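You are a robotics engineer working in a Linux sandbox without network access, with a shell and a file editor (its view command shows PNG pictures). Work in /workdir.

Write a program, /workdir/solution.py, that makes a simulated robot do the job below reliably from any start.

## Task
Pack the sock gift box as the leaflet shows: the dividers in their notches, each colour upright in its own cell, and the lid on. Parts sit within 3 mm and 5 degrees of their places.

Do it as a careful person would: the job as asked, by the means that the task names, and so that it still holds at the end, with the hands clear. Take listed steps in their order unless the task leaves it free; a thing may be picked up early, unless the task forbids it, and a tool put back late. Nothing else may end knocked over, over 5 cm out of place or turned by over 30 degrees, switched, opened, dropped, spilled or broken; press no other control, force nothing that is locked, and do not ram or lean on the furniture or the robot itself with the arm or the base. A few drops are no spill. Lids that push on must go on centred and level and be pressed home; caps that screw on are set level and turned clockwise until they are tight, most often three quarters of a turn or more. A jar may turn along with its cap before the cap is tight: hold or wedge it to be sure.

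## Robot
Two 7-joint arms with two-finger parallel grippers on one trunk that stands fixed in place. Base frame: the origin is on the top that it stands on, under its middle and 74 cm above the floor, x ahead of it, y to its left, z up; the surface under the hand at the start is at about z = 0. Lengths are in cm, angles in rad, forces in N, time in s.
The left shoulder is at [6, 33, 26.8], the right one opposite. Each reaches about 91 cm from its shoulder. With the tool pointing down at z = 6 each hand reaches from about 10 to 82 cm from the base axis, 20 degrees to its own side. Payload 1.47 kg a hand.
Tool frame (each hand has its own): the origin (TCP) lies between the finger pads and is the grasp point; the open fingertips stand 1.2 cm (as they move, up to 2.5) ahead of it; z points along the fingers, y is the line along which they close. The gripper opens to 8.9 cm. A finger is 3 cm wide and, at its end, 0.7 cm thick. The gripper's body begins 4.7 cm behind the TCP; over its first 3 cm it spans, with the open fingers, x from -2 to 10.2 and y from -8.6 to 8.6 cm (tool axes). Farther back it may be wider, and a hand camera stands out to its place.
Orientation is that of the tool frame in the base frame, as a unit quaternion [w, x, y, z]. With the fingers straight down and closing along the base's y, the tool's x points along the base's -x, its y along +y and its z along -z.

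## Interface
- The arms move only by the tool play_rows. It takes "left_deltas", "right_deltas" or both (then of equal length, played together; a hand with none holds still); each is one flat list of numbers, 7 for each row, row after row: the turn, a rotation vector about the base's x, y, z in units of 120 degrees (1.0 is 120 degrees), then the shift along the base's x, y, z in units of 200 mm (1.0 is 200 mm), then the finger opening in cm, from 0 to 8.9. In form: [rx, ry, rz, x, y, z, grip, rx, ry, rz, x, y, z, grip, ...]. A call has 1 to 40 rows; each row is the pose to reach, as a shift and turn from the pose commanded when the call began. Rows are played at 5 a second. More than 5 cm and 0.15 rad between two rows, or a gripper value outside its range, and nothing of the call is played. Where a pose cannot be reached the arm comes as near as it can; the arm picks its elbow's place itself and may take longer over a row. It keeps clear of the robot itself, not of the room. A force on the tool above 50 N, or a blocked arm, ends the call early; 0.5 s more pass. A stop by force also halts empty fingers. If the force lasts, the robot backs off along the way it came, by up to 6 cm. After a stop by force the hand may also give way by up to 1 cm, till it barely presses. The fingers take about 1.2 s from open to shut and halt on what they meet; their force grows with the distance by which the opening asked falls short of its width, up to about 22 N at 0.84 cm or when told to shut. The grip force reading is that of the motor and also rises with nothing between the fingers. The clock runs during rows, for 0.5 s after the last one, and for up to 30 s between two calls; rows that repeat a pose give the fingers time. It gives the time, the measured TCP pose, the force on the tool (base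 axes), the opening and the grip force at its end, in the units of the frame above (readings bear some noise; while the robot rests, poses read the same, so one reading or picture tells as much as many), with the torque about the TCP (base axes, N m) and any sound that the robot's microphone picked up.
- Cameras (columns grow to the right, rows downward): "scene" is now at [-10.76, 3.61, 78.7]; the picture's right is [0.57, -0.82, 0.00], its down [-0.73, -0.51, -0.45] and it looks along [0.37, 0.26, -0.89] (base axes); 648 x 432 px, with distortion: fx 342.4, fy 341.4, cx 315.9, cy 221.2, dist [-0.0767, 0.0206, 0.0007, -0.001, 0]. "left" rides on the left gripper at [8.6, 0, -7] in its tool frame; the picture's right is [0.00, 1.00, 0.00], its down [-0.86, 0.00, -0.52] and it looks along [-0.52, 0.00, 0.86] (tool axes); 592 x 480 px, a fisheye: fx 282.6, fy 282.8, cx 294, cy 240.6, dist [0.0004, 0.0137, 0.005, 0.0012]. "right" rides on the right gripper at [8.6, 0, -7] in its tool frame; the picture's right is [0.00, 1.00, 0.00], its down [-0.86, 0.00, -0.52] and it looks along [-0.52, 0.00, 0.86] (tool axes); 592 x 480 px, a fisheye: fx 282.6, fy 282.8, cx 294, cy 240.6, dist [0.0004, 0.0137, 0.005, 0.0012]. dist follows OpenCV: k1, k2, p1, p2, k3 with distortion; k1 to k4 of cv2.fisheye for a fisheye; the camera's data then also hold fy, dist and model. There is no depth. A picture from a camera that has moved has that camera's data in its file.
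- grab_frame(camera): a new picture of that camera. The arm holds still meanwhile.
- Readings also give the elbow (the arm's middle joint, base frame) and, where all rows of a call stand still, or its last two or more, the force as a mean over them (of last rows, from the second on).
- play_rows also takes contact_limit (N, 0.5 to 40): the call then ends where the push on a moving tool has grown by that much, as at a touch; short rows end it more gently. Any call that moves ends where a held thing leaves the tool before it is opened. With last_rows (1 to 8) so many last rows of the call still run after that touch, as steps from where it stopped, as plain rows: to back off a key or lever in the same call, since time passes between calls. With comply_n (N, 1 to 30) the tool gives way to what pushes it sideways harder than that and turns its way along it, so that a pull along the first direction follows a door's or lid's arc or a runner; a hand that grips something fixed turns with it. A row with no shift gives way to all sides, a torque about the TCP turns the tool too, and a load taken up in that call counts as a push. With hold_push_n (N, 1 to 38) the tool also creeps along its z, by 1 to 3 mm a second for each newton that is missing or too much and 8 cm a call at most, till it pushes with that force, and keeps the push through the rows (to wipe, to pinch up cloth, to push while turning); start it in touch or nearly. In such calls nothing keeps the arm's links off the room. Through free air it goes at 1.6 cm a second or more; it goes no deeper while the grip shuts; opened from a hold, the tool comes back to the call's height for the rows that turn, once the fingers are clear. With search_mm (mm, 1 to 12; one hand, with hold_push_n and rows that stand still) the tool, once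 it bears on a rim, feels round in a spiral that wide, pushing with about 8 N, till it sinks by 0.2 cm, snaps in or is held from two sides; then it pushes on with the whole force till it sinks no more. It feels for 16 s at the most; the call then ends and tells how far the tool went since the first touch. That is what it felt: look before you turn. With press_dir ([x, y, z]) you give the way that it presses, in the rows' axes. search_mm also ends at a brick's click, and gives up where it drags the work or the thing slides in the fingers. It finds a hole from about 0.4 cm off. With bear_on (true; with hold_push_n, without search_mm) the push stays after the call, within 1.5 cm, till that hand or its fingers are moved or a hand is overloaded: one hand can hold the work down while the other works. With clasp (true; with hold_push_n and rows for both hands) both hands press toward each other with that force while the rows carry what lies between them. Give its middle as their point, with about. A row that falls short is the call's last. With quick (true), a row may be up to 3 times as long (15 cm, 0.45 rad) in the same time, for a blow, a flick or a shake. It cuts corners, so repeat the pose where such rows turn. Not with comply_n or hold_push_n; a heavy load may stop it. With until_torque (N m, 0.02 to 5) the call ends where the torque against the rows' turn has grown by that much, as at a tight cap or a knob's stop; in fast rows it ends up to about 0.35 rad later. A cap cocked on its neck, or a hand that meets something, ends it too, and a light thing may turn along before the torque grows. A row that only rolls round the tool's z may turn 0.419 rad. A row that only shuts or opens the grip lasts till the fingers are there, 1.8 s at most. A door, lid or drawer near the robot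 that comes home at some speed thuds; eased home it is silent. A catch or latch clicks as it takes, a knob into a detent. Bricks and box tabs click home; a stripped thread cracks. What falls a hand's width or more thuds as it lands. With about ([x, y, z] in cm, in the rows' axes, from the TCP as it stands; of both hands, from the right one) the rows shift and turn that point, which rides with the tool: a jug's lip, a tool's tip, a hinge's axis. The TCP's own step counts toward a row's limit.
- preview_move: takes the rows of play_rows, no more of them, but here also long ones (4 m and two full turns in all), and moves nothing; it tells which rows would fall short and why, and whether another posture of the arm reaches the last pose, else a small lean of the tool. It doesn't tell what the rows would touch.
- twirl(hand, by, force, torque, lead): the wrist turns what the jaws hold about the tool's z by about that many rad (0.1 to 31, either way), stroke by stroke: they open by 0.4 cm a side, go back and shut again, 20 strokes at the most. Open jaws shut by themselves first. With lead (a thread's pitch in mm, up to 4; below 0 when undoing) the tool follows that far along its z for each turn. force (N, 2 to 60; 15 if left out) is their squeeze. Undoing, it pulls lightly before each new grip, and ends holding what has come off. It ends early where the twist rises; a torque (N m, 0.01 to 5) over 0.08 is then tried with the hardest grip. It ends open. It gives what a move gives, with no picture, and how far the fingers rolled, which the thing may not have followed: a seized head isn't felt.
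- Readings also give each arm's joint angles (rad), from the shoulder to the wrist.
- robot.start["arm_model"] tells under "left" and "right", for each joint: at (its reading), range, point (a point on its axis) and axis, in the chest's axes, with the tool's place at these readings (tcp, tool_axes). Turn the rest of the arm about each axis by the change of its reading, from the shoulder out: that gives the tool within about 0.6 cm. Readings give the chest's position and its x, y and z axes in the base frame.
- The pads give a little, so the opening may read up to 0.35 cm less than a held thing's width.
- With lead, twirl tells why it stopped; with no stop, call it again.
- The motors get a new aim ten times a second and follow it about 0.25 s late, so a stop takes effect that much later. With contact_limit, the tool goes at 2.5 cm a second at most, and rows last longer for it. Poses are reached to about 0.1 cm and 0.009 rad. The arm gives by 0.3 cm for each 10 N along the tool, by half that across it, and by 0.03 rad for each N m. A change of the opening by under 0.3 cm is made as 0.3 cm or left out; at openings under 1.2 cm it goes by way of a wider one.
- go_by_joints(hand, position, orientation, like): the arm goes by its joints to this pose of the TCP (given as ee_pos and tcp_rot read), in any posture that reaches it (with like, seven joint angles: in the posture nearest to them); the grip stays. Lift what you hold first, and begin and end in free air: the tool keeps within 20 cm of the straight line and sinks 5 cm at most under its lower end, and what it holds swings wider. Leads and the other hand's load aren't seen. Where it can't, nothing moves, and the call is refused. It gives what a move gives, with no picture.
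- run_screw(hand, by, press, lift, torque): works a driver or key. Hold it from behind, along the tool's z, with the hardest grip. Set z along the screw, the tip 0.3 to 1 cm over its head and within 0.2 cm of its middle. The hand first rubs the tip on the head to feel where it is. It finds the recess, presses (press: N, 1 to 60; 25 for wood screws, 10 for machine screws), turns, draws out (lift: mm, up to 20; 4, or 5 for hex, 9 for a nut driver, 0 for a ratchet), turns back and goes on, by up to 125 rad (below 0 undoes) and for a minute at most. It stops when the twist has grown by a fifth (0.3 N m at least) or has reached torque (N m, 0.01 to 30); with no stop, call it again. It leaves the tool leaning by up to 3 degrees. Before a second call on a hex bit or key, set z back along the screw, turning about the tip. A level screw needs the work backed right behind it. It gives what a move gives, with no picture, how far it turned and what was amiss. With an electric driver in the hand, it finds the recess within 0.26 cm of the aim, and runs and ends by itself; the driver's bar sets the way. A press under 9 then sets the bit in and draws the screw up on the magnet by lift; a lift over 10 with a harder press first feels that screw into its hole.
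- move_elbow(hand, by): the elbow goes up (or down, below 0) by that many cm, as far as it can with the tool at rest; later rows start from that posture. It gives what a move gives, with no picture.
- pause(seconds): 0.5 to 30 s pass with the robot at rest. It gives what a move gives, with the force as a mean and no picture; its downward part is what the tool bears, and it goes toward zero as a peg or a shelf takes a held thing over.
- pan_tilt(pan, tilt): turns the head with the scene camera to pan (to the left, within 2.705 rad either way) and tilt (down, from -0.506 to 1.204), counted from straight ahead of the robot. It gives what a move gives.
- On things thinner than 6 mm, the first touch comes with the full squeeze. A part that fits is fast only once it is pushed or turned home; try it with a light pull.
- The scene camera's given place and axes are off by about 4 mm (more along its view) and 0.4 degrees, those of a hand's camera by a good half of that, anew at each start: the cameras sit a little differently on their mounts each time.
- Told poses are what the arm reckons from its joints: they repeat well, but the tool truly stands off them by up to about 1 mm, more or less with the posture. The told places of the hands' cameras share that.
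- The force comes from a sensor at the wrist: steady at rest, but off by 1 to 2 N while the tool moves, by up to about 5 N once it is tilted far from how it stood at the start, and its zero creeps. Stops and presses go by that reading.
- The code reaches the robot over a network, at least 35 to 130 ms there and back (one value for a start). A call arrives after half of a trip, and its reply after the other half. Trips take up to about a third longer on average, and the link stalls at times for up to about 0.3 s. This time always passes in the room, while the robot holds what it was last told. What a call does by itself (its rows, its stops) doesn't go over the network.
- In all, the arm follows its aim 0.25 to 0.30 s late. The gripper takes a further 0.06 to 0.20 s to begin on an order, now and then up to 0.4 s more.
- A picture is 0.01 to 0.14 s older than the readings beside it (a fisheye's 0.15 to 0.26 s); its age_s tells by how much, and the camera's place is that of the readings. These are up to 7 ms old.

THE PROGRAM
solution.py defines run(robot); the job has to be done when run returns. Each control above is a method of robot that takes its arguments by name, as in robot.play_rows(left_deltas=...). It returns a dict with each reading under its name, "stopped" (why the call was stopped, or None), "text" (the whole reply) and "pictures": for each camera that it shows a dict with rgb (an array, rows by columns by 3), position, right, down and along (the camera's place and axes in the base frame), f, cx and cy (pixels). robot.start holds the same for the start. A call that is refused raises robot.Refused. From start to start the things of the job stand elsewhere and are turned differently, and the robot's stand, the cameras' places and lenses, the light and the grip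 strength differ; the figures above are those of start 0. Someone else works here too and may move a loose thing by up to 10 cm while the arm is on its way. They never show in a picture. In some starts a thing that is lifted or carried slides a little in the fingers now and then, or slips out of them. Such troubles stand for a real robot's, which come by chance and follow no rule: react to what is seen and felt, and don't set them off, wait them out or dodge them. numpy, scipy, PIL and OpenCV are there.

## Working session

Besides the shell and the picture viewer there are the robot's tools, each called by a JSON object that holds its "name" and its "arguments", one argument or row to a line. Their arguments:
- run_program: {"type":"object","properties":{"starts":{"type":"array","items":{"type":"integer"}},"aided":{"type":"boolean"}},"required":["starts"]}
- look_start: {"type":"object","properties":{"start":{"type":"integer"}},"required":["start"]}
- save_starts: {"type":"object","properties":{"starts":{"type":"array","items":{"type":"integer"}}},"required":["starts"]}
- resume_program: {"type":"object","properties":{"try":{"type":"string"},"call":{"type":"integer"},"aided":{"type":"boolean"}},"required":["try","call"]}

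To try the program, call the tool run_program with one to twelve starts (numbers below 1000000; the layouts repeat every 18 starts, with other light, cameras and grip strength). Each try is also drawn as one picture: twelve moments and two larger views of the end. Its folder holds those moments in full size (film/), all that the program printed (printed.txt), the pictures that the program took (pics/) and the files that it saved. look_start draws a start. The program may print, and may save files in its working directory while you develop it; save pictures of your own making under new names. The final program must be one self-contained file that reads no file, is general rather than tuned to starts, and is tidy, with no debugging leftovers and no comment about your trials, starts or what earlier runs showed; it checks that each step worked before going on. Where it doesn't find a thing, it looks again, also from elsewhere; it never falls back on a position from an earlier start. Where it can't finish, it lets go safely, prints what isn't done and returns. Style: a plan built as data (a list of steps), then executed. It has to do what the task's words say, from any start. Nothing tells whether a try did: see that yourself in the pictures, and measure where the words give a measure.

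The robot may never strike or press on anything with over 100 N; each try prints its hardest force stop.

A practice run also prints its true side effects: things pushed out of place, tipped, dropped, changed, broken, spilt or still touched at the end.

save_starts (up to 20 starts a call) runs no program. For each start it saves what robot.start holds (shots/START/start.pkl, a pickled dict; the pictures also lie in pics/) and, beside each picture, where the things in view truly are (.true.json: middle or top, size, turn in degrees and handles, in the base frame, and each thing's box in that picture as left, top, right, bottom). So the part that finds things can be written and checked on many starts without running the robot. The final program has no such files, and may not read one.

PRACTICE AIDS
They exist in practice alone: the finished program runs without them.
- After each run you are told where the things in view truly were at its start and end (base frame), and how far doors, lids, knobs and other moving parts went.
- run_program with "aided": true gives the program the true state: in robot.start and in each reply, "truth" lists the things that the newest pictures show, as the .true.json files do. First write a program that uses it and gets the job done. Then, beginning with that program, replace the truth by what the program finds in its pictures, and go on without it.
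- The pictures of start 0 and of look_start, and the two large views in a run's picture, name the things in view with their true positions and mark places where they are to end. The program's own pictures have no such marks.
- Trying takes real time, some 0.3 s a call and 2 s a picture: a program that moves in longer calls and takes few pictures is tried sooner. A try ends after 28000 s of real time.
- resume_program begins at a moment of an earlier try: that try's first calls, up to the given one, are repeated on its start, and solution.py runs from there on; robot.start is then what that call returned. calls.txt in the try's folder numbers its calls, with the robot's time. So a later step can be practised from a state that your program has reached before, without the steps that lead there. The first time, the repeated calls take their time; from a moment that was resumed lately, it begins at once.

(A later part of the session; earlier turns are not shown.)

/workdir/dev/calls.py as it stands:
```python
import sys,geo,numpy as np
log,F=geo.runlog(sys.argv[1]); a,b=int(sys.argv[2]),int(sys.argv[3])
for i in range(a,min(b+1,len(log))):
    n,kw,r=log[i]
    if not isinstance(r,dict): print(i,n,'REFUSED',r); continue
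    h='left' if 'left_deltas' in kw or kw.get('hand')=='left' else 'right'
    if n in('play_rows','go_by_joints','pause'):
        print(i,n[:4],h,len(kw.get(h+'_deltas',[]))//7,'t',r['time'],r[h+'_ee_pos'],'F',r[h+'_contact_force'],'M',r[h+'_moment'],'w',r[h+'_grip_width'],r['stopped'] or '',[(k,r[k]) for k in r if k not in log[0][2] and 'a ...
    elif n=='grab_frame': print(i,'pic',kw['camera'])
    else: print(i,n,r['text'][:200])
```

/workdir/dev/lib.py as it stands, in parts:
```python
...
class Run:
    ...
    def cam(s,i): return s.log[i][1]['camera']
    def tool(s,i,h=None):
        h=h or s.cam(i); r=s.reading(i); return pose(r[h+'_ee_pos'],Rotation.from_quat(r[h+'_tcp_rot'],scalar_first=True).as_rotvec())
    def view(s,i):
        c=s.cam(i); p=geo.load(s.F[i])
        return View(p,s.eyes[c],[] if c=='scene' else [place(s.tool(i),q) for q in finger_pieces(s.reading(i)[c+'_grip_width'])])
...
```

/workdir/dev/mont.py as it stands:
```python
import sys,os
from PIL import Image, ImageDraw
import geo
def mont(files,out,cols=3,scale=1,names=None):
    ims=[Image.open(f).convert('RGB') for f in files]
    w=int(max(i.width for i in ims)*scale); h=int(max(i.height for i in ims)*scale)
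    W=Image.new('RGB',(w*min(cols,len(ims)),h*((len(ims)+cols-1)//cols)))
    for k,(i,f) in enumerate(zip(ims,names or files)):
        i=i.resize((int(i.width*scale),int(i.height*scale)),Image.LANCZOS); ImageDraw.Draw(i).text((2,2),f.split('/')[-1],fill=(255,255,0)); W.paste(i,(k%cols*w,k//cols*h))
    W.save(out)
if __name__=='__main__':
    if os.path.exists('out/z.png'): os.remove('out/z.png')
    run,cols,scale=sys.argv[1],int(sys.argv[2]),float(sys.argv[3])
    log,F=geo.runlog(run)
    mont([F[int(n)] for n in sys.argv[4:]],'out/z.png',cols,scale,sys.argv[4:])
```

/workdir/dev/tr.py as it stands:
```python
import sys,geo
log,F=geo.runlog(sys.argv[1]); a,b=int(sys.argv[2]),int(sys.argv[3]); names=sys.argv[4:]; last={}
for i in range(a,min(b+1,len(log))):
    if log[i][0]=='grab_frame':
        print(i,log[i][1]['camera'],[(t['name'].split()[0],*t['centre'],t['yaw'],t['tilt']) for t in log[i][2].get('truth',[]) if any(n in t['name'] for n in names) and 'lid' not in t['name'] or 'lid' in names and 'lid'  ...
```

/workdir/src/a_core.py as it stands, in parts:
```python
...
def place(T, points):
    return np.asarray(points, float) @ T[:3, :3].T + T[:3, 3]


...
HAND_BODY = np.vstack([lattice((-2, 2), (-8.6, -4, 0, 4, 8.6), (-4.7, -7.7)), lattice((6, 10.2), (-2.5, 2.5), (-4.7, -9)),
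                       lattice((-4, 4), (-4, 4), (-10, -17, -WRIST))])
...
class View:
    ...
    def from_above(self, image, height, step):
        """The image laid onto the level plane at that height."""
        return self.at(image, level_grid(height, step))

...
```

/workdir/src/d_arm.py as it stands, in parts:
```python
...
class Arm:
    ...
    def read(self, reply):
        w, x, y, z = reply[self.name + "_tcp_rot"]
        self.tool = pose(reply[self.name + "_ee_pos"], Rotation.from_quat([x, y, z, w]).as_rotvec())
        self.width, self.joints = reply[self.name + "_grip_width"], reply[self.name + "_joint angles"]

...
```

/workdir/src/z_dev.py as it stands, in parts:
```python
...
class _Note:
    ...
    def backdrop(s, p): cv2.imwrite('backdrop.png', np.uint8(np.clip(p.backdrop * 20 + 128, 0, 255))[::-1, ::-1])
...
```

```bash
cd /workdir && sed -n '/^22[0-9] /,/^290/p' runs/019_start13/notes.txt | grep -v spiral | head -14 | cut -c1-120; python dev/calls.py 19_13 229 286 | grep -vE "preview|paus|t [0-9.]* \[11\.[12]" | cut -c1-135
```

```text
224   check (([0.05, 0.02, 0.  ]), 'err [ 0.03 -0.09  0.  ] tilt 0 vs 0.0')
228 yellow right cost 1.1 
233 TROUBLE the fingers met something on the way to the yellow
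246   SEEK yellow [39.5  -2.25  0.  ] (([46.7, -7.5,  3.1]), 0) truth [([46.8, -7.4, 3.1], 5.0, 0)]
248 yellow right cost 1.1 
250 TROUBLE the yellow is not where it was
260   SEEK yellow [46.7 -7.5  0. ] (([46.81, -7.43,  3.1 ]), 0) truth [([46.8, -7.4, 3.1], 5.0, 0)]
262 yellow right cost 1.1 
266 TROUBLE the fingers met something on the way to the yellow
276   SEEK yellow [46.81 -7.43  0.  ] (([46.81, -7.43,  3.1 ]), 0) truth [([46.8, -7.4, 3.1], 5.0, 0)]
278 yellow right cost 1.1 
288     match 0.87
288   in hand [ 0.03 -0.   -0.06] 0.1 err [ 0.05 -0.    0.03] tilt 0 vs 0.2
294   check (([ 0.07, -0.02,  0.  ]), 'err [-0.06 -0.07  0.  ] tilt 0 vs 0.0')
229 play right 19 t 434.5 [39.51, -2.22, 12.48] F [-0.4, -0.2, 0.2] M [0.04, -0.05, 0.01] w 7.24  
230 pic right
231 play right 3 t 436.0 [41.17, -3.1, 11.48] F [-0.3, -0.4, 0.1] M [0.07, -0.04, 0.01] w 7.24  
232 play right 7 t 438.1 [41.14, -3.11, 8.99] F [-0.2, -0.3, 0.3] M [0.06, -0.02, 0.01] w 7.24  
233 play right 7 t 440.0 [41.25, -2.98, 7.0] F [-0.2, -0.4, 0.3] M [0.06, -0.02, 0.01] w 7.24 stopped in row 6 (right hand): the force 
236 play right 3 t 444.6 [41.25, -2.97, 7.01] F [-0.3, -0.3, 0.3] M [0.05, -0.03, 0.01] w 7.24  
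237 play right 10 t 447.4 [41.25, -2.93, 19.0] F [-0.3, -0.1, 0.3] M [0.02, -0.04, 0.01] w 7.24  
238 play right 18 t 451.6 [37.02, -41.12, 28.04] F [-0.5, -0.4, 0.2] M [0.06, -0.06, 0.01] w 7.24  
241 play right 23 t 458.3 [41.67, -7.25, 21.81] F [-0.2, -0.3, 0.5] M [0.07, -0.03, 0.01] w 0.0  
242 play right 6 t 460.2 [39.59, -2.16, 20.99] F [-0.4, -0.4, 0.1] M [0.07, -0.04, 0.01] w 0.0  
243 pic right
245 play right 18 t 464.8 [39.54, -2.18, 20.99] F [-0.2, -0.5, 0.4] M [0.08, -0.02, 0.01] w 0.0  
246 pic right
249 play right 26 t 472.6 [46.77, -7.43, 12.53] F [-0.4, -0.2, 0.4] M [0.04, -0.04, 0.01] w 7.2  
250 pic right
253 play right 3 t 477.6 [46.77, -7.43, 12.53] F [-0.4, -0.1, 0.5] M [0.02, -0.05, 0.01] w 7.2  
254 play right 7 t 479.6 [46.72, -7.44, 19.03] F [-0.4, -0.1, 0.3] M [0.02, -0.06, 0.01] w 7.2  
255 play right 17 t 483.7 [36.93, -41.2, 27.92] F [-0.2, -0.3, 0.2] M [0.04, -0.02, 0.01] w 7.2  
256 go_b right 0 t 485.4 [36.88, -41.23, 28.01] F [-0.3, -0.4, 0.4] M [0.07, -0.03, 0.01] w 7.2  
258 play right 23 t 491.7 [47.35, -17.31, 22.66] F [-0.4, -0.5, 0.4] M [0.08, -0.05, 0.01] w 0.0  
259 play right 10 t 494.4 [46.7, -7.53, 20.95] F [-0.3, -0.5, 0.2] M [0.08, -0.03, 0.02] w 0.0  
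260 pic right
263 play right 24 t 502.1 [46.83, -7.23, 12.66] F [0.2, 2.5, 1.8] M [0.02, -0.1, 0.11] w 7.24  
264 pic right
265 play right 3 t 503.6 [46.73, -7.33, 11.55] F [-0.8, 3.5, 2.4] M [-0.08, -0.09, 0.1] w 7.2  
266 play right 7 t 505.4 [47.02, -7.24, 10.68] F [-1.6, -0.7, 2.8] M [0.0, -0.12, -0.03] w 7.24 stopped in row 6 (right hand): the forc
269 play right 3 t 510.2 [46.99, -7.15, 10.71] F [-3.5, 0.0, 5.8] M [-0.2, -0.25, -0.11] w 7.24  [('stops so far', '1, the hardest at 5
270 play right 8 t 512.4 [46.95, -7.14, 18.88] F [-0.5, -0.2, 0.4] M [0.03, -0.05, 0.01] w 7.24  [('stops so far', '1, the hardest at 5
271 play right 17 t 516.5 [37.12, -40.99, 27.89] F [-0.3, -0.3, 0.4] M [0.04, -0.04, 0.02] w 7.24  [('stops so far', '1, the hardest at
272 go_b right 0 t 517.9 [36.85, -41.28, 28.02] F [-0.4, -0.2, 0.4] M [0.03, -0.04, 0.02] w 7.24  [('stops so far', '1, the hardest at 
274 play right 23 t 524.3 [47.41, -17.32, 22.76] F [-0.2, 0.0, 0.4] M [0.01, -0.02, 0.01] w 0.0  [('stops so far', '1, the hardest at 5
275 play right 10 t 526.9 [46.76, -7.44, 21.05] F [-0.2, -0.3, 0.5] M [0.05, -0.02, 0.01] w 0.0  [('stops so far', '1, the hardest at 5
276 pic right
279 play right 20 t 533.5 [46.81, -7.48, 12.49] F [-0.3, -0.6, 0.7] M [0.09, -0.02, 0.01] w 7.2  [('stops so far', '1, the hardest at 5
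280 pic right
281 play right 3 t 535.0 [46.75, -7.46, 11.47] F [-0.2, -0.2, 0.4] M [0.03, -0.01, 0.01] w 7.2  [('stops so far', '1, the hardest at 50
282 play right 7 t 537.1 [46.78, -7.47, 8.97] F [-0.3, -0.3, 0.7] M [0.05, -0.03, 0.02] w 7.2  [('stops so far', '1, the hardest at 50 
283 play right 7 t 539.2 [46.73, -7.49, 6.46] F [-0.4, -0.2, 0.7] M [0.04, -0.03, 0.01] w 7.2  [('stops so far', '1, the hardest at 50 
284 pic right
285 play right 3 t 541.2 [46.74, -7.49, 6.5] F [-0.5, -0.4, 0.8] M [0.07, -0.05, 0.01] w 4.8  [('stops so far', '1, the hardest at 50 N
286 play right 11 t 544.1 [46.73, -7.43, 14.29] F [-0.3, -0.2, 0.1] M [0.03, -0.03, 0.01] w 4.8  [('stops so far', '1, the hardest at 5
```

```bash
cd /workdir && cat > /tmp/t.py <<'E'
exec(open('dev/lib.py').read())
R=Run('19_13')
for i in (233,249,263,266,267,268,269,283):
    l=R.log[i]; 
    if not isinstance(l[2],dict) or 'right_ee_pos' not in l[2]: print(i,l[0]); continue
    T=R.tool(i,'right'); B=place(T,HAND_BODY[:18]); print(i,l[0],T[:3,3],'x',T[:3,0],'z',T[:3,2],l[2]['right_contact_force'],(l[2]['stopped'] or '')[:150]); 
    if i in(263,283): print(B[[0,1,8,9,10,11,14,15]].round(1).tolist())
E
python /tmp/t.py; python dev/tr.py 19_13 229 250 yellow | cut -c1-100; python dev/mont.py 19_13 3 .7 230 250 264; python -c "
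import cv2;b=cv2.imread('runs/019_start13/backdrop.png',0)[::-1,::-1].astype(int);print(((b[50:60:2,18:40:2]-128)/20).round(1))"
```

```text
233 play_rows [41.25 -2.98  7.  ] x [0.502 0.865 0.004] z [ 0.002  0.004 -1.   ] [-0.2, -0.4, 0.3] stopped in row 6 (right hand): the force on the tool changed by as much as was asked; the commanded pose now lies on the row's line, as far along as t
249 play_rows [46.77 -7.43 12.53] x [-0.001 -1.     0.   ] z [-0.003  0.    -1.   ] [-0.4, -0.2, 0.4] 
263 play_rows [46.83 -7.23 12.66] x [0.704 0.711 0.001] z [-0.001  0.002 -1.   ] [0.2, 2.5, 1.8] 
[[39.3, -2.6, 17.4], [39.3, -2.6, 20.4], [51.5, -14.7, 17.3], [51.5, -14.7, 20.3], [42.1, 0.2, 17.4], [42.1, 0.2, 20.4], [48.2, -5.8, 17.4], [48.2, -5.8, 20.4]]
266 play_rows [47.02 -7.24 10.68] x [0.719 0.695 0.011] z [ 0.03  -0.016 -0.999] [-1.6, -0.7, 2.8] stopped in row 6 (right hand): the force on the tool passed its limit at 50 N (the readings are from after the stop); the commanded pose is now the me
267 pause [46.99 -7.16 10.7 ] x [0.717 0.697 0.012] z [ 0.029 -0.012 -1.   ] [-1.6, -0.1, 2.9] 
268 play_rows [46.99 -7.15 10.71] x [0.717 0.697 0.012] z [ 0.029 -0.012 -1.   ] [-3.4, 0.0, 5.7] 
269 play_rows [46.99 -7.15 10.71] x [0.717 0.697 0.012] z [ 0.029 -0.012 -1.   ] [-3.5, 0.0, 5.8] 
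283 play_rows [46.73 -7.49  6.46] x [0.258 0.966 0.003] z [ 0.     0.003 -1.   ] [-0.4, -0.2, 0.7] 
[[37.9, -7.2, 11.2], [37.9, -7.2, 14.2], [54.5, -11.7, 11.2], [54.5, -11.7, 14.2], [38.9, -3.4, 11.2], [38.9, -3.4, 14.2], [47.2, -5.6, 11.2], [47.2, -5.6, 14.2]]
230 right [('yellow', 41.2, -3.0, 3.1, 0.0, 0)]
243 right [('yellow', 46.8, -7.4, 3.1, 5.0, 0)]
246 right [('yellow', 46.8, -7.4, 3.1, 5.0, 0)]
250 right [('yellow', 46.8, -7.4, 3.1, 5.0, 0)]
[[6.4 6.4 6.4 6.4 6.4 6.4 6.4 6.4 6.4 6.4 6.4]
 [6.4 6.4 6.4 6.4 6.4 6.4 6.4 6.4 6.4 6.4 6.4]
 [6.4 6.4 6.4 6.4 6.4 6.4 6.4 6.4 6.4 6.4 6.4]
 [6.4 6.4 6.4 6.4 6.4 6.4 6.4 6.4 6.4 6.4 6.4]
 [6.4 6.4 6.4 6.4 6.4 6.4 6.4 6.4 6.4 6.4 5.4]]
```

View /workdir/out/z.png

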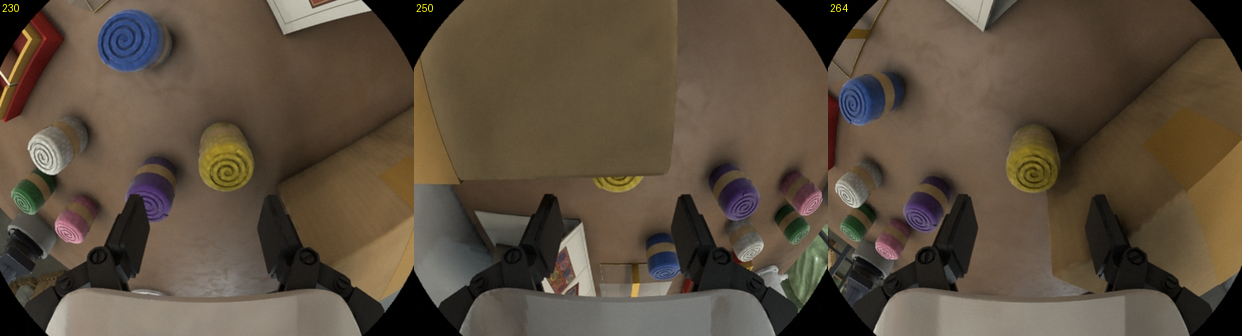

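```bash
cd /workdir && cat > /tmp/t.py <<'E'
exec(open('dev/lib.py').read())
ims=[]
for n in ['19_13','19_11','19_14','19_15','19_16','19_17','18_10','18_12']:
    R=Run(n); i=[k for k in range(len(R.log)) if R.log[k][0]=='grab_frame' and R.cam(k)=='scene'][1]
    v=R.view(i)
    b=(cv2.imread(R.dir+'/backdrop.png',0)[::-1,::-1]-128.)/20
    im=v.from_above(v.lens['rgb'],0,1/3); b=cv2.resize(b,im.shape[1::-1])
    t=v.from_above(cv2.GaussianBlur(v.tone,(0,0),1.5),0,1/3); tt=np.uint8(np.clip(128+t*[600,600,250],0,255))
    im[np.abs(b)<.5]=(0,255,0); ims.append(np.vstack([im[::-1,::-1][:90],tt[::-1,::-1][:90]]))
cv2.imwrite('out/z.png',np.vstack([np.hstack(ims[:4]),np.hstack(ims[4:])])[...,::-1])
E
python /tmp/t.py
```

```text
(no output)
```

View /workdir/out/z.png

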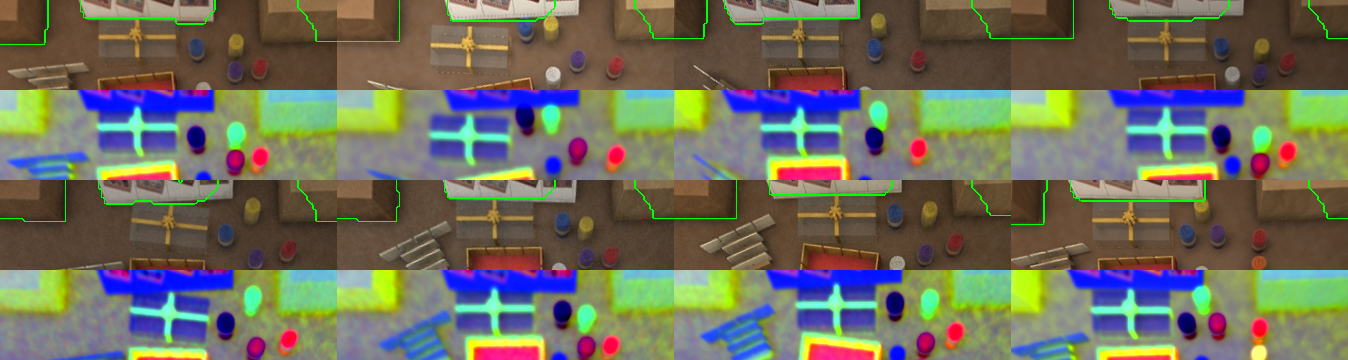

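```bash
cd /workdir && wc -l src/*.py && cat src/a_core.py src/b_fit.py
```

```text
  228 src/a_core.py
  165 src/b_fit.py
  393 src/c_parts.py
  152 src/d_arm.py
  524 src/e_pack.py
   57 src/z_dev.py
 1519 total
import itertools

import cv2
import numpy as np
from scipy.spatial.transform import Rotation

# ---------------------------------------------------------------- geometry

X, Y, Z = np.eye(3)


def unit(v):
    return v / np.maximum(np.linalg.norm(v, axis=-1, keepdims=True), 1e-9)


def wrap(angle, period=2 * np.pi):
    return (angle + period / 2) % period - period / 2


def pose(shift=(0, 0, 0), turn=(0, 0, 0)):
    """A 4 x 4 pose from a shift and a rotation vector."""
    T = np.eye(4)
    T[:3, :3] = cv2.Rodrigues(np.array(turn, float))[0]
    T[:3, 3] = shift
    return T


def flat(x, y, z=0.0, yaw=0.0):
    return pose((x, y, z), (0, 0, yaw))


def inverse(T):
    return np.linalg.inv(T)


def place(T, points):
    return np.asarray(points, float) @ T[:3, :3].T + T[:3, 3]


def place_all(poses, points):
    """The points as each of many poses places them."""
    return points @ poses[:, :3, :3].transpose(0, 2, 1) + poses[:, None, :3, 3]


def changed(T, frame, changes):
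    """T shifted and turned in that frame by each row of `changes`."""
    steps = np.tile(np.eye(4), (len(changes), 1, 1))
    steps[:, :3, 3], steps[:, :3, :3] = changes[:, :3], Rotation.from_rotvec(changes[:, 3:]).as_matrix()
    return frame @ steps @ inverse(frame) @ T


def turn_of(T):
    return Rotation.from_matrix(T[:3, :3]).as_rotvec()


def yaw_of(T):
    return np.arctan2(T[1, 0], T[0, 0])


def tilt_of(T):
    """The angle between T's z axis and straight up."""
    return np.arccos(np.clip(T[2, 2], -1, 1))


def raised(T, by):
    return pose((0, 0, by)) @ T


def backed(T, by):
    return T @ pose((0, 0, -by))


def apart(A, B):
    """Distance (cm) and angle (rad) between two poses."""
    return np.linalg.norm(A[:3, 3] - B[:3, 3]), np.linalg.norm(turn_of(A @ inverse(B)))


def turned_alike(A, B):
    return (A[:3, :3] * B[:3, :3]).sum() > 1 + 2 * np.cos(0.4)


def between(A, B, share):
    change = inverse(A) @ B
    return A @ pose(share * change[:3, 3], share * turn_of(change))


def tool_down(x, y, z, heading=0.0, lean=0.0):
    """Fingers down; the hand camera looks along the heading, and the fingers lean that way."""
    return flat(x, y, z, heading) @ pose(turn=(0, np.pi - lean, 0))


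def level_grid(height, step, centre=(25, 20), half=(33, 56)):
    """Points of a level plane, by default over the table in front of the robot; rows run along x, columns along y."""
    xs, ys = (c + step * np.arange(-round(h / step), round(h / step) + 1) for c, h in zip(centre, half))
    return np.stack(np.meshgrid(xs, ys, [height], indexing="ij"), -1)[:, :, 0]


# ------------------------------------------------------------ the hand (cm, tool frame)

WIDE = 8.9      # the widest opening
WRIST = 25.0    # how far the wrist lies behind the grasp point
CLEAR = 15.0    # at this height of the grasp point, the fingers and what they hold pass over all parts


def lattice(*axes):
    return np.array(list(itertools.product(*axes)), float)


def fingertip(opening):
    return 2.5 - 1.3 * (max(opening, 0) / WIDE) ** 2.5


def finger_pieces(opening):
    """Points on the convex pieces of both fingers: tip, shank and link."""
    tip, inner, across = fingertip(opening), opening / 2, (-1.5, 0, 1.5)
    pieces = [lattice(across, (inner, inner + 0.7), (tip, tip - 0.9, tip - 1.7)),
              lattice(across, (inner, inner + 1.15), (tip - 1.7, tip - 3.3, tip - 5)),
              np.vstack([lattice(across, (inner + 0.3, inner + 1.9), [tip - 4.5]),
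                         lattice(across, (inner + 0.3, max(5.5, inner + 4)), [-4.7])])]
    return [piece * [1, side, 1] for piece in pieces for side in (1, -1)]


HAND_BODY = np.vstack([lattice((-2, 2), (-8.6, -4, 0, 4, 8.6), (-4.7, -7.7)), lattice((6, 10.2), (-2.5, 2.5), (-4.7, -9)),
                       lattice((-4, 4), (-4, 4), (-10, -17, -WRIST))])


# ------------------------------------------------------------------ pictures


class Eye:
    """What is learnt about one camera: how it sits on its mount and how it shows the table."""

    def __init__(self):
        self.mount = np.zeros(6)
        self.table = None


class View:
    """One picture. Its colours are taken relative to the table's, which cancels light and colour cast."""

    def __init__(self, picture, eye, fingers=()):
        self.lens, self.eye, self.on_hand = picture, eye, picture["model"] == "fisheye"
        self.told = np.eye(4)
        axes = np.array([picture["right"], picture["down"], picture["along"]], float).T
        self.told[:3, :3] = Rotation.from_matrix(axes).as_matrix()
        self.told[:3, 3] = picture["position"]
        raw = cv2.GaussianBlur(picture["rgb"].astype(np.float32), (0, 0), 0.6) + 1
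        self.shows = self._unhidden(raw.shape[:2], fingers)
        self.rgb = raw / self._table_colour(raw)
        self.tone = self._tone(self.rgb)
        bright = np.log(self.rgb.sum(-1))
        self.relief = (bright - cv2.GaussianBlur(bright, (0, 0), 3)) * self.shows

    def _unhidden(self, shape, fingers):
        """1 where the picture shows the room, 0 where it shows the camera's own hand or the rim of its lens."""
        shows = np.ones(shape, np.float32)
        for piece in fingers:
            cv2.fillConvexPoly(shows, cv2.convexHull(np.int32(self.project(piece).round())), 0)
        if self.on_hand:
            rows, columns = np.indices(shape)
            shows[np.hypot(columns - self.lens["cx"], rows - self.lens["cy"]) > 1.08 * self.lens["f"]] = 0
            shows[rows > self.lens["cy"] + 0.6 * self.lens["f"]] = 0
        return cv2.erode(shows, np.ones((7, 7)), borderValue=0)

    @staticmethod
    def _tone(rgb):
        """Log ratios red : green and green : blue, and log brightness."""
        r, g, b = np.moveaxis(np.log(rgb), -1, 0)
        return np.stack([r - g, g - b, (r + g + b) / 3], -1)

    def _table_colour(self, raw):
        eye = self.eye
        seen = self.at(raw, level_grid(0, 0.5, (28, 20), (26, 46))).reshape(-1, 3)
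        seen = seen[seen.min(1) > 8]
        hue = self._tone(seen)[:, :2]
        if eye.table is None:
            browns = np.arange(0.12, 0.6, 0.02)
            count = cv2.GaussianBlur(np.histogram2d(*hue.T, bins=[browns, browns])[0], (0, 0), 1)
            commonest = browns[list(np.unravel_index(count.argmax(), count.shape))] + 0.01
            eye.table = np.median(seen[np.abs(hue - commonest).max(1) < 0.05], 0)
        bare = seen[np.abs(hue - self._tone(eye.table)[:2]).max(1) < 0.06]
        gain = np.median(bare.sum(1)) / eye.table.sum() if len(bare) > 200 else 1.0
        return (eye.table * gain).astype(np.float32)

    def camera(self, mount=None):
        mount = self.eye.mount if mount is None else mount
        return self.told @ pose(mount[:3], mount[3:])

    def position(self):
        return self.camera()[:3, 3]

    def project(self, points, camera=None):
        camera = self.camera() if camera is None else camera
        x, y, z = np.moveaxis((points - camera[:3, 3]) @ camera[:3, :3], -1, 0)
        lens = self.lens
        k = lens["dist"]
        if lens["model"] == "fisheye":
            r = np.maximum(np.hypot(x, y), 1e-9)
            t = np.minimum(np.arctan2(r, z), 1.5)
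            s = t * (1 + t ** 2 * (k[0] + t ** 2 * (k[1] + t ** 2 * (k[2] + t ** 2 * k[3])))) / r
            u, v = x * s, y * s
        else:
            a, b = x / np.maximum(z, 1e-3), y / np.maximum(z, 1e-3)
            r2 = np.minimum(a * a + b * b, 3.0)
            s = 1 + r2 * (k[0] + r2 * (k[1] + r2 * k[4]))
            u = a * s + 2 * k[2] * a * b + k[3] * (r2 + 2 * a * a)
            v = b * s + k[2] * (r2 + 2 * b * b) + 2 * k[3] * a * b
        return np.stack([lens["f"] * u + lens["cx"], lens["fy"] * v + lens["cy"]], -1)

    @staticmethod
    def sample(image, pixels):
        grid = np.clip(pixels, -9, 2000).astype(np.float32)
        grid = grid.reshape(-1, pixels.shape[-2], 2)
        out = cv2.remap(image, grid, None, cv2.INTER_LINEAR)
        return out.reshape(pixels.shape[:-1] + image.shape[2:])

    def at(self, image, points):
        """The image's values where these points of the room show."""
        return self.sample(image, self.project(points))

    def from_above(self, image, height, step):
        """The image laid onto the level plane at that height."""
        return self.at(image, level_grid(height, step))

    def like(self, colour):
        """How well each pixel matches a colour, from 0 to 1."""
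        mean, spread = TONES[colour]
        return self.shows * np.exp(-(((self.tone - np.float32(mean)) / np.float32(spread)) ** 2).sum(-1) ** 2 / 4)


# -------------------------------------------------- fitting outlines to pictures
# An outline is an array (n, 3, 3): points on edges, each with a neighbour along
# its edge and a neighbour just outside the face that the edge bounds.


def edge(a, b, outward, step=0.35):
    a, b = np.array(a, float), np.array(b, float)
    n = max(2, int(np.linalg.norm(b - a) / step))
    points = a + (np.arange(n)[:, None] + 0.5) / n * (b - a)
    return np.stack([points, points + 0.05 * unit(b - a), points + 0.05 * np.array(outward, float)], 1)


def strip(a, b, width, step=0.35):
    """Both long edges of a level strip."""
    a, b = np.array(a, float), np.array(b, float)
    side = np.cross(Z, unit(b - a))
    return np.concatenate([edge(a + s * width / 2 * side, b + s * width / 2 * side, s * side, step) for s in (1, -1)])


def crosswise(outline):
    """Which points lie on edges that do not run along x."""
    return np.abs(outline[:, 1, 0] - outline[:, 0, 0]) < 0.01


class Evidence:
    """An outline in one picture. `model(x)` gives the outline in the base frame and the camera's pose
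    for the unknowns x. The grey `field` falls across the edges, by `contrast` at least."""

    def __init__(self, view, field, model, contrast=0.12):
        self.view, self.field, self.model, self.contrast = view, field, model, contrast

    def seek(self, x, reach):
        """Looks for each edge within `reach` pixels of where x puts it."""
        at, along, out = np.moveaxis(self.view.project(*self.model(x)), 1, 0)
        along = unit(along - at)
        normal = along[:, ::-1] * [1, -1]
        self.normal = normal * np.where(((out - at) * normal).sum(1) < 0, -1, 1)[:, None]
        steps = np.arange(-reach - 1.5, reach + 1.6, 0.5)
        line = at[:, None] + steps[:, None] * self.normal[:, None]
        values = sum(self.view.sample(self.field, line + s * along[:, None]) for s in (-1, 0, 1)) / 3
        fall, steps = values[:, :-4] - values[:, 4:], steps[2:-2]
        peak = (fall[:, 1:-1] >= fall[:, :-2]) & (fall[:, 1:-1] > fall[:, 2:])
        strength = peak * np.minimum(fall[:, 1:-1], 4 * self.contrast)
        best = (strength / (1 + (steps[1:-1] / reach) ** 2)).argmax(1) + 1
        before, top, after = (fall[np.arange(len(at)), best + d] for d in (-1, 0, 1))
        offset = steps[best] + 0.25 * np.clip((after - before) / np.maximum(2 * top - before - after, 1e-6), -1, 1)
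        self.inside = self.view.sample(self.view.shows, at) > 0.5
        self.found = self.inside & (strength[np.arange(len(at)), best - 1] > self.contrast)
        self.marks = at + offset[:, None] * self.normal

    def misses(self, x):
        outline, camera = self.model(x)
        return ((self.view.project(outline[:, 0], camera) - self.marks) * self.normal).sum(1)

    def hits(self, x):
        return self.found & (np.abs(self.misses(x)) < 1.0)


def fit(evidence, spread, reaches=(7, 4, 2, 2), start=None):
    """The unknowns that lay all outlines onto their edges; `spread` is how far from zero each may well be."""
    spread = np.array(spread, float)
    x = np.zeros(len(spread)) if start is None else np.array(start, float)
    for reach in reaches:
        for e in evidence:
            e.seek(x, reach)
        found = np.concatenate([e.found for e in evidence])
        misses = lambda x: np.concatenate([e.misses(x) for e in evidence])[found]
        r = misses(x)
        slope = np.stack([(misses(x + d) - r) / 1e-4 for d in 1e-4 * np.eye(len(x))], 1)
        step = np.zeros(len(x))
        for scale in reach * np.array([0.6, 0.4, 0.3, 0.25, 0.25]):
            weighted = slope.T / (1 + ((r + slope @ step) / scale) ** 2) ** 2
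            step = -np.linalg.solve(weighted @ slope + np.diag(spread ** -2), weighted @ r + x / spread ** 2)
        x = x + step
    return x


def align(edges, views, guess, frame, spread, starts=((0,) * 6,)):
    """The pose near the guess that suits the pictures best, and how well they bear it out, from 0 to 1.

    The pose may shift and turn in `frame` by about `spread`. `edges(view, pose)` gives an outline and its field."""
    free = np.flatnonzero(spread)
    basis, spread = np.eye(6)[free], np.array(spread)[free]

    def moved(x):
        change = x @ basis
        return frame @ pose(change[:3], change[3:]) @ inverse(frame) @ guess

    def evidence_in(view, outline, field):
        return Evidence(view, field, lambda x: (place(moved(x), outline), view.camera()), 0.1)

    shown = [edges(view, guess) for view in views]
    evidence = [evidence_in(view, *both) for view, both in zip(views, shown)]
    across = np.concatenate([crosswise(outline) for outline, _ in shown])
    results = []
    for start in starts:
        x = fit(evidence, spread, (6, 4, 3, 2, 2), fit(evidence[:1], spread, (9, 5), basis @ start))
        hits, inside = np.concatenate([e.hits(x) for e in evidence]), np.concatenate([e.inside for e in evidence])
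        sides, ends = (hits[m].sum() / max(inside[m].sum(), least) for m, least in ((~across, 20), (across, 8)))
        results.append((sides + ends / 2, moved(x), min(sides, 2.2 * ends) if across.any() else sides))
    return max(results, key=lambda result: result[0])[1:]


def sweep(score, guess, frame, spans, steps):
    """The best pose and its score, on a grid of shifts and turns in that frame and then on finer ones round the best."""
    counts, steps = np.round(np.divide(spans, steps)), np.array(steps, float)
    for _ in range(3):
        poses = changed(guess, frame, lattice(*(step * np.arange(-n, n + 1) for n, step in zip(counts, steps))))
        scores = score(poses)
        guess, counts, steps = poses[scores.argmax()], np.minimum(counts, 3), steps / 2.5
    return guess, scores.max()


def evolve(score, poses):
    """The best pose and its score, found by scattering ever closer round the best of a crowd of poses."""
    chance = np.random.default_rng(0)
    for reach in np.geomspace(0.8, 0.04, 14):
        best = poses[np.argsort(score(poses))[-40:]]
        changes = chance.normal(size=(800, 6)) * chance.random((800, 6)) * reach * [2, 1, 1, 0.8, 0.25, 0.25]
        poses = np.concatenate([best, np.repeat(best, 20, 0) @ changed(np.eye(4), np.eye(4), changes)])
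    scores = score(poses)
    return poses[scores.argmax()], scores.max()


def search(layers, free, pattern, size, step, yaws):
    """The best match of a pattern in images laid out by View.from_above, as a pose on the table and a score.

    Only what a map marks as `free` counts. `pattern(u, v)` gives, for each image, its weights at points of
    its own frame within `size` of its middle."""
    layers = [layer * cv2.resize(np.float32(free), layer.shape[::-1]) for layer in layers]
    gx, gy, _ = np.moveaxis(level_grid(0, step, (0, 0), (size, size)), -1, 0)
    places, matches = level_grid(0, step).reshape(-1, 3), []
    for yaw in yaws:
        c, s = np.cos(yaw), np.sin(yaw)
        score = sum(cv2.filter2D(np.float32(layer), -1, np.float32(kernel), borderType=cv2.BORDER_CONSTANT)
                    for layer, kernel in zip(layers, pattern(c * gx + s * gy, c * gy - s * gx)))
        matches.append((flat(*places[score.argmax()], yaw), score.max()))
    return max(matches, key=lambda match: match[1])


def share(mask):
    """Weights that take the mean over a mask."""
    return mask / max(mask.sum(), 1e-6)


def off_rectangle(u, v, half_u, half_v):
    """Distance outside a rectangle, negative inside."""
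    du, dv = np.abs(u) - half_u, np.abs(v) - half_v
    return np.hypot(np.maximum(du, 0), np.maximum(dv, 0)) + np.minimum(np.maximum(du, dv), 0)


def likeness(samples, reference):
    """Correlation of each set of samples (points by channels) with the reference."""
    a, b = (s - s.mean(-2, keepdims=True) for s in (samples, reference))
    return (a * b).sum((-1, -2)) / np.sqrt((a * a).sum((-1, -2)) * (b * b).sum((-1, -2)) + 1e-6)


def thin_lines(view, field, height, step):
    """Where the field stands out in lines up to about 6 mm wide, seen from above."""
    fine = view.from_above(field, height, step / 3)
    lines = cv2.morphologyEx(fine, cv2.MORPH_TOPHAT, cv2.getStructuringElement(cv2.MORPH_ELLIPSE, (9, 9)))
    lines = cv2.dilate(np.clip(lines / 0.45, 0, 1), np.ones((3, 3)))
    return cv2.resize(lines, level_grid(height, step).shape[1::-1], interpolation=cv2.INTER_AREA)
```

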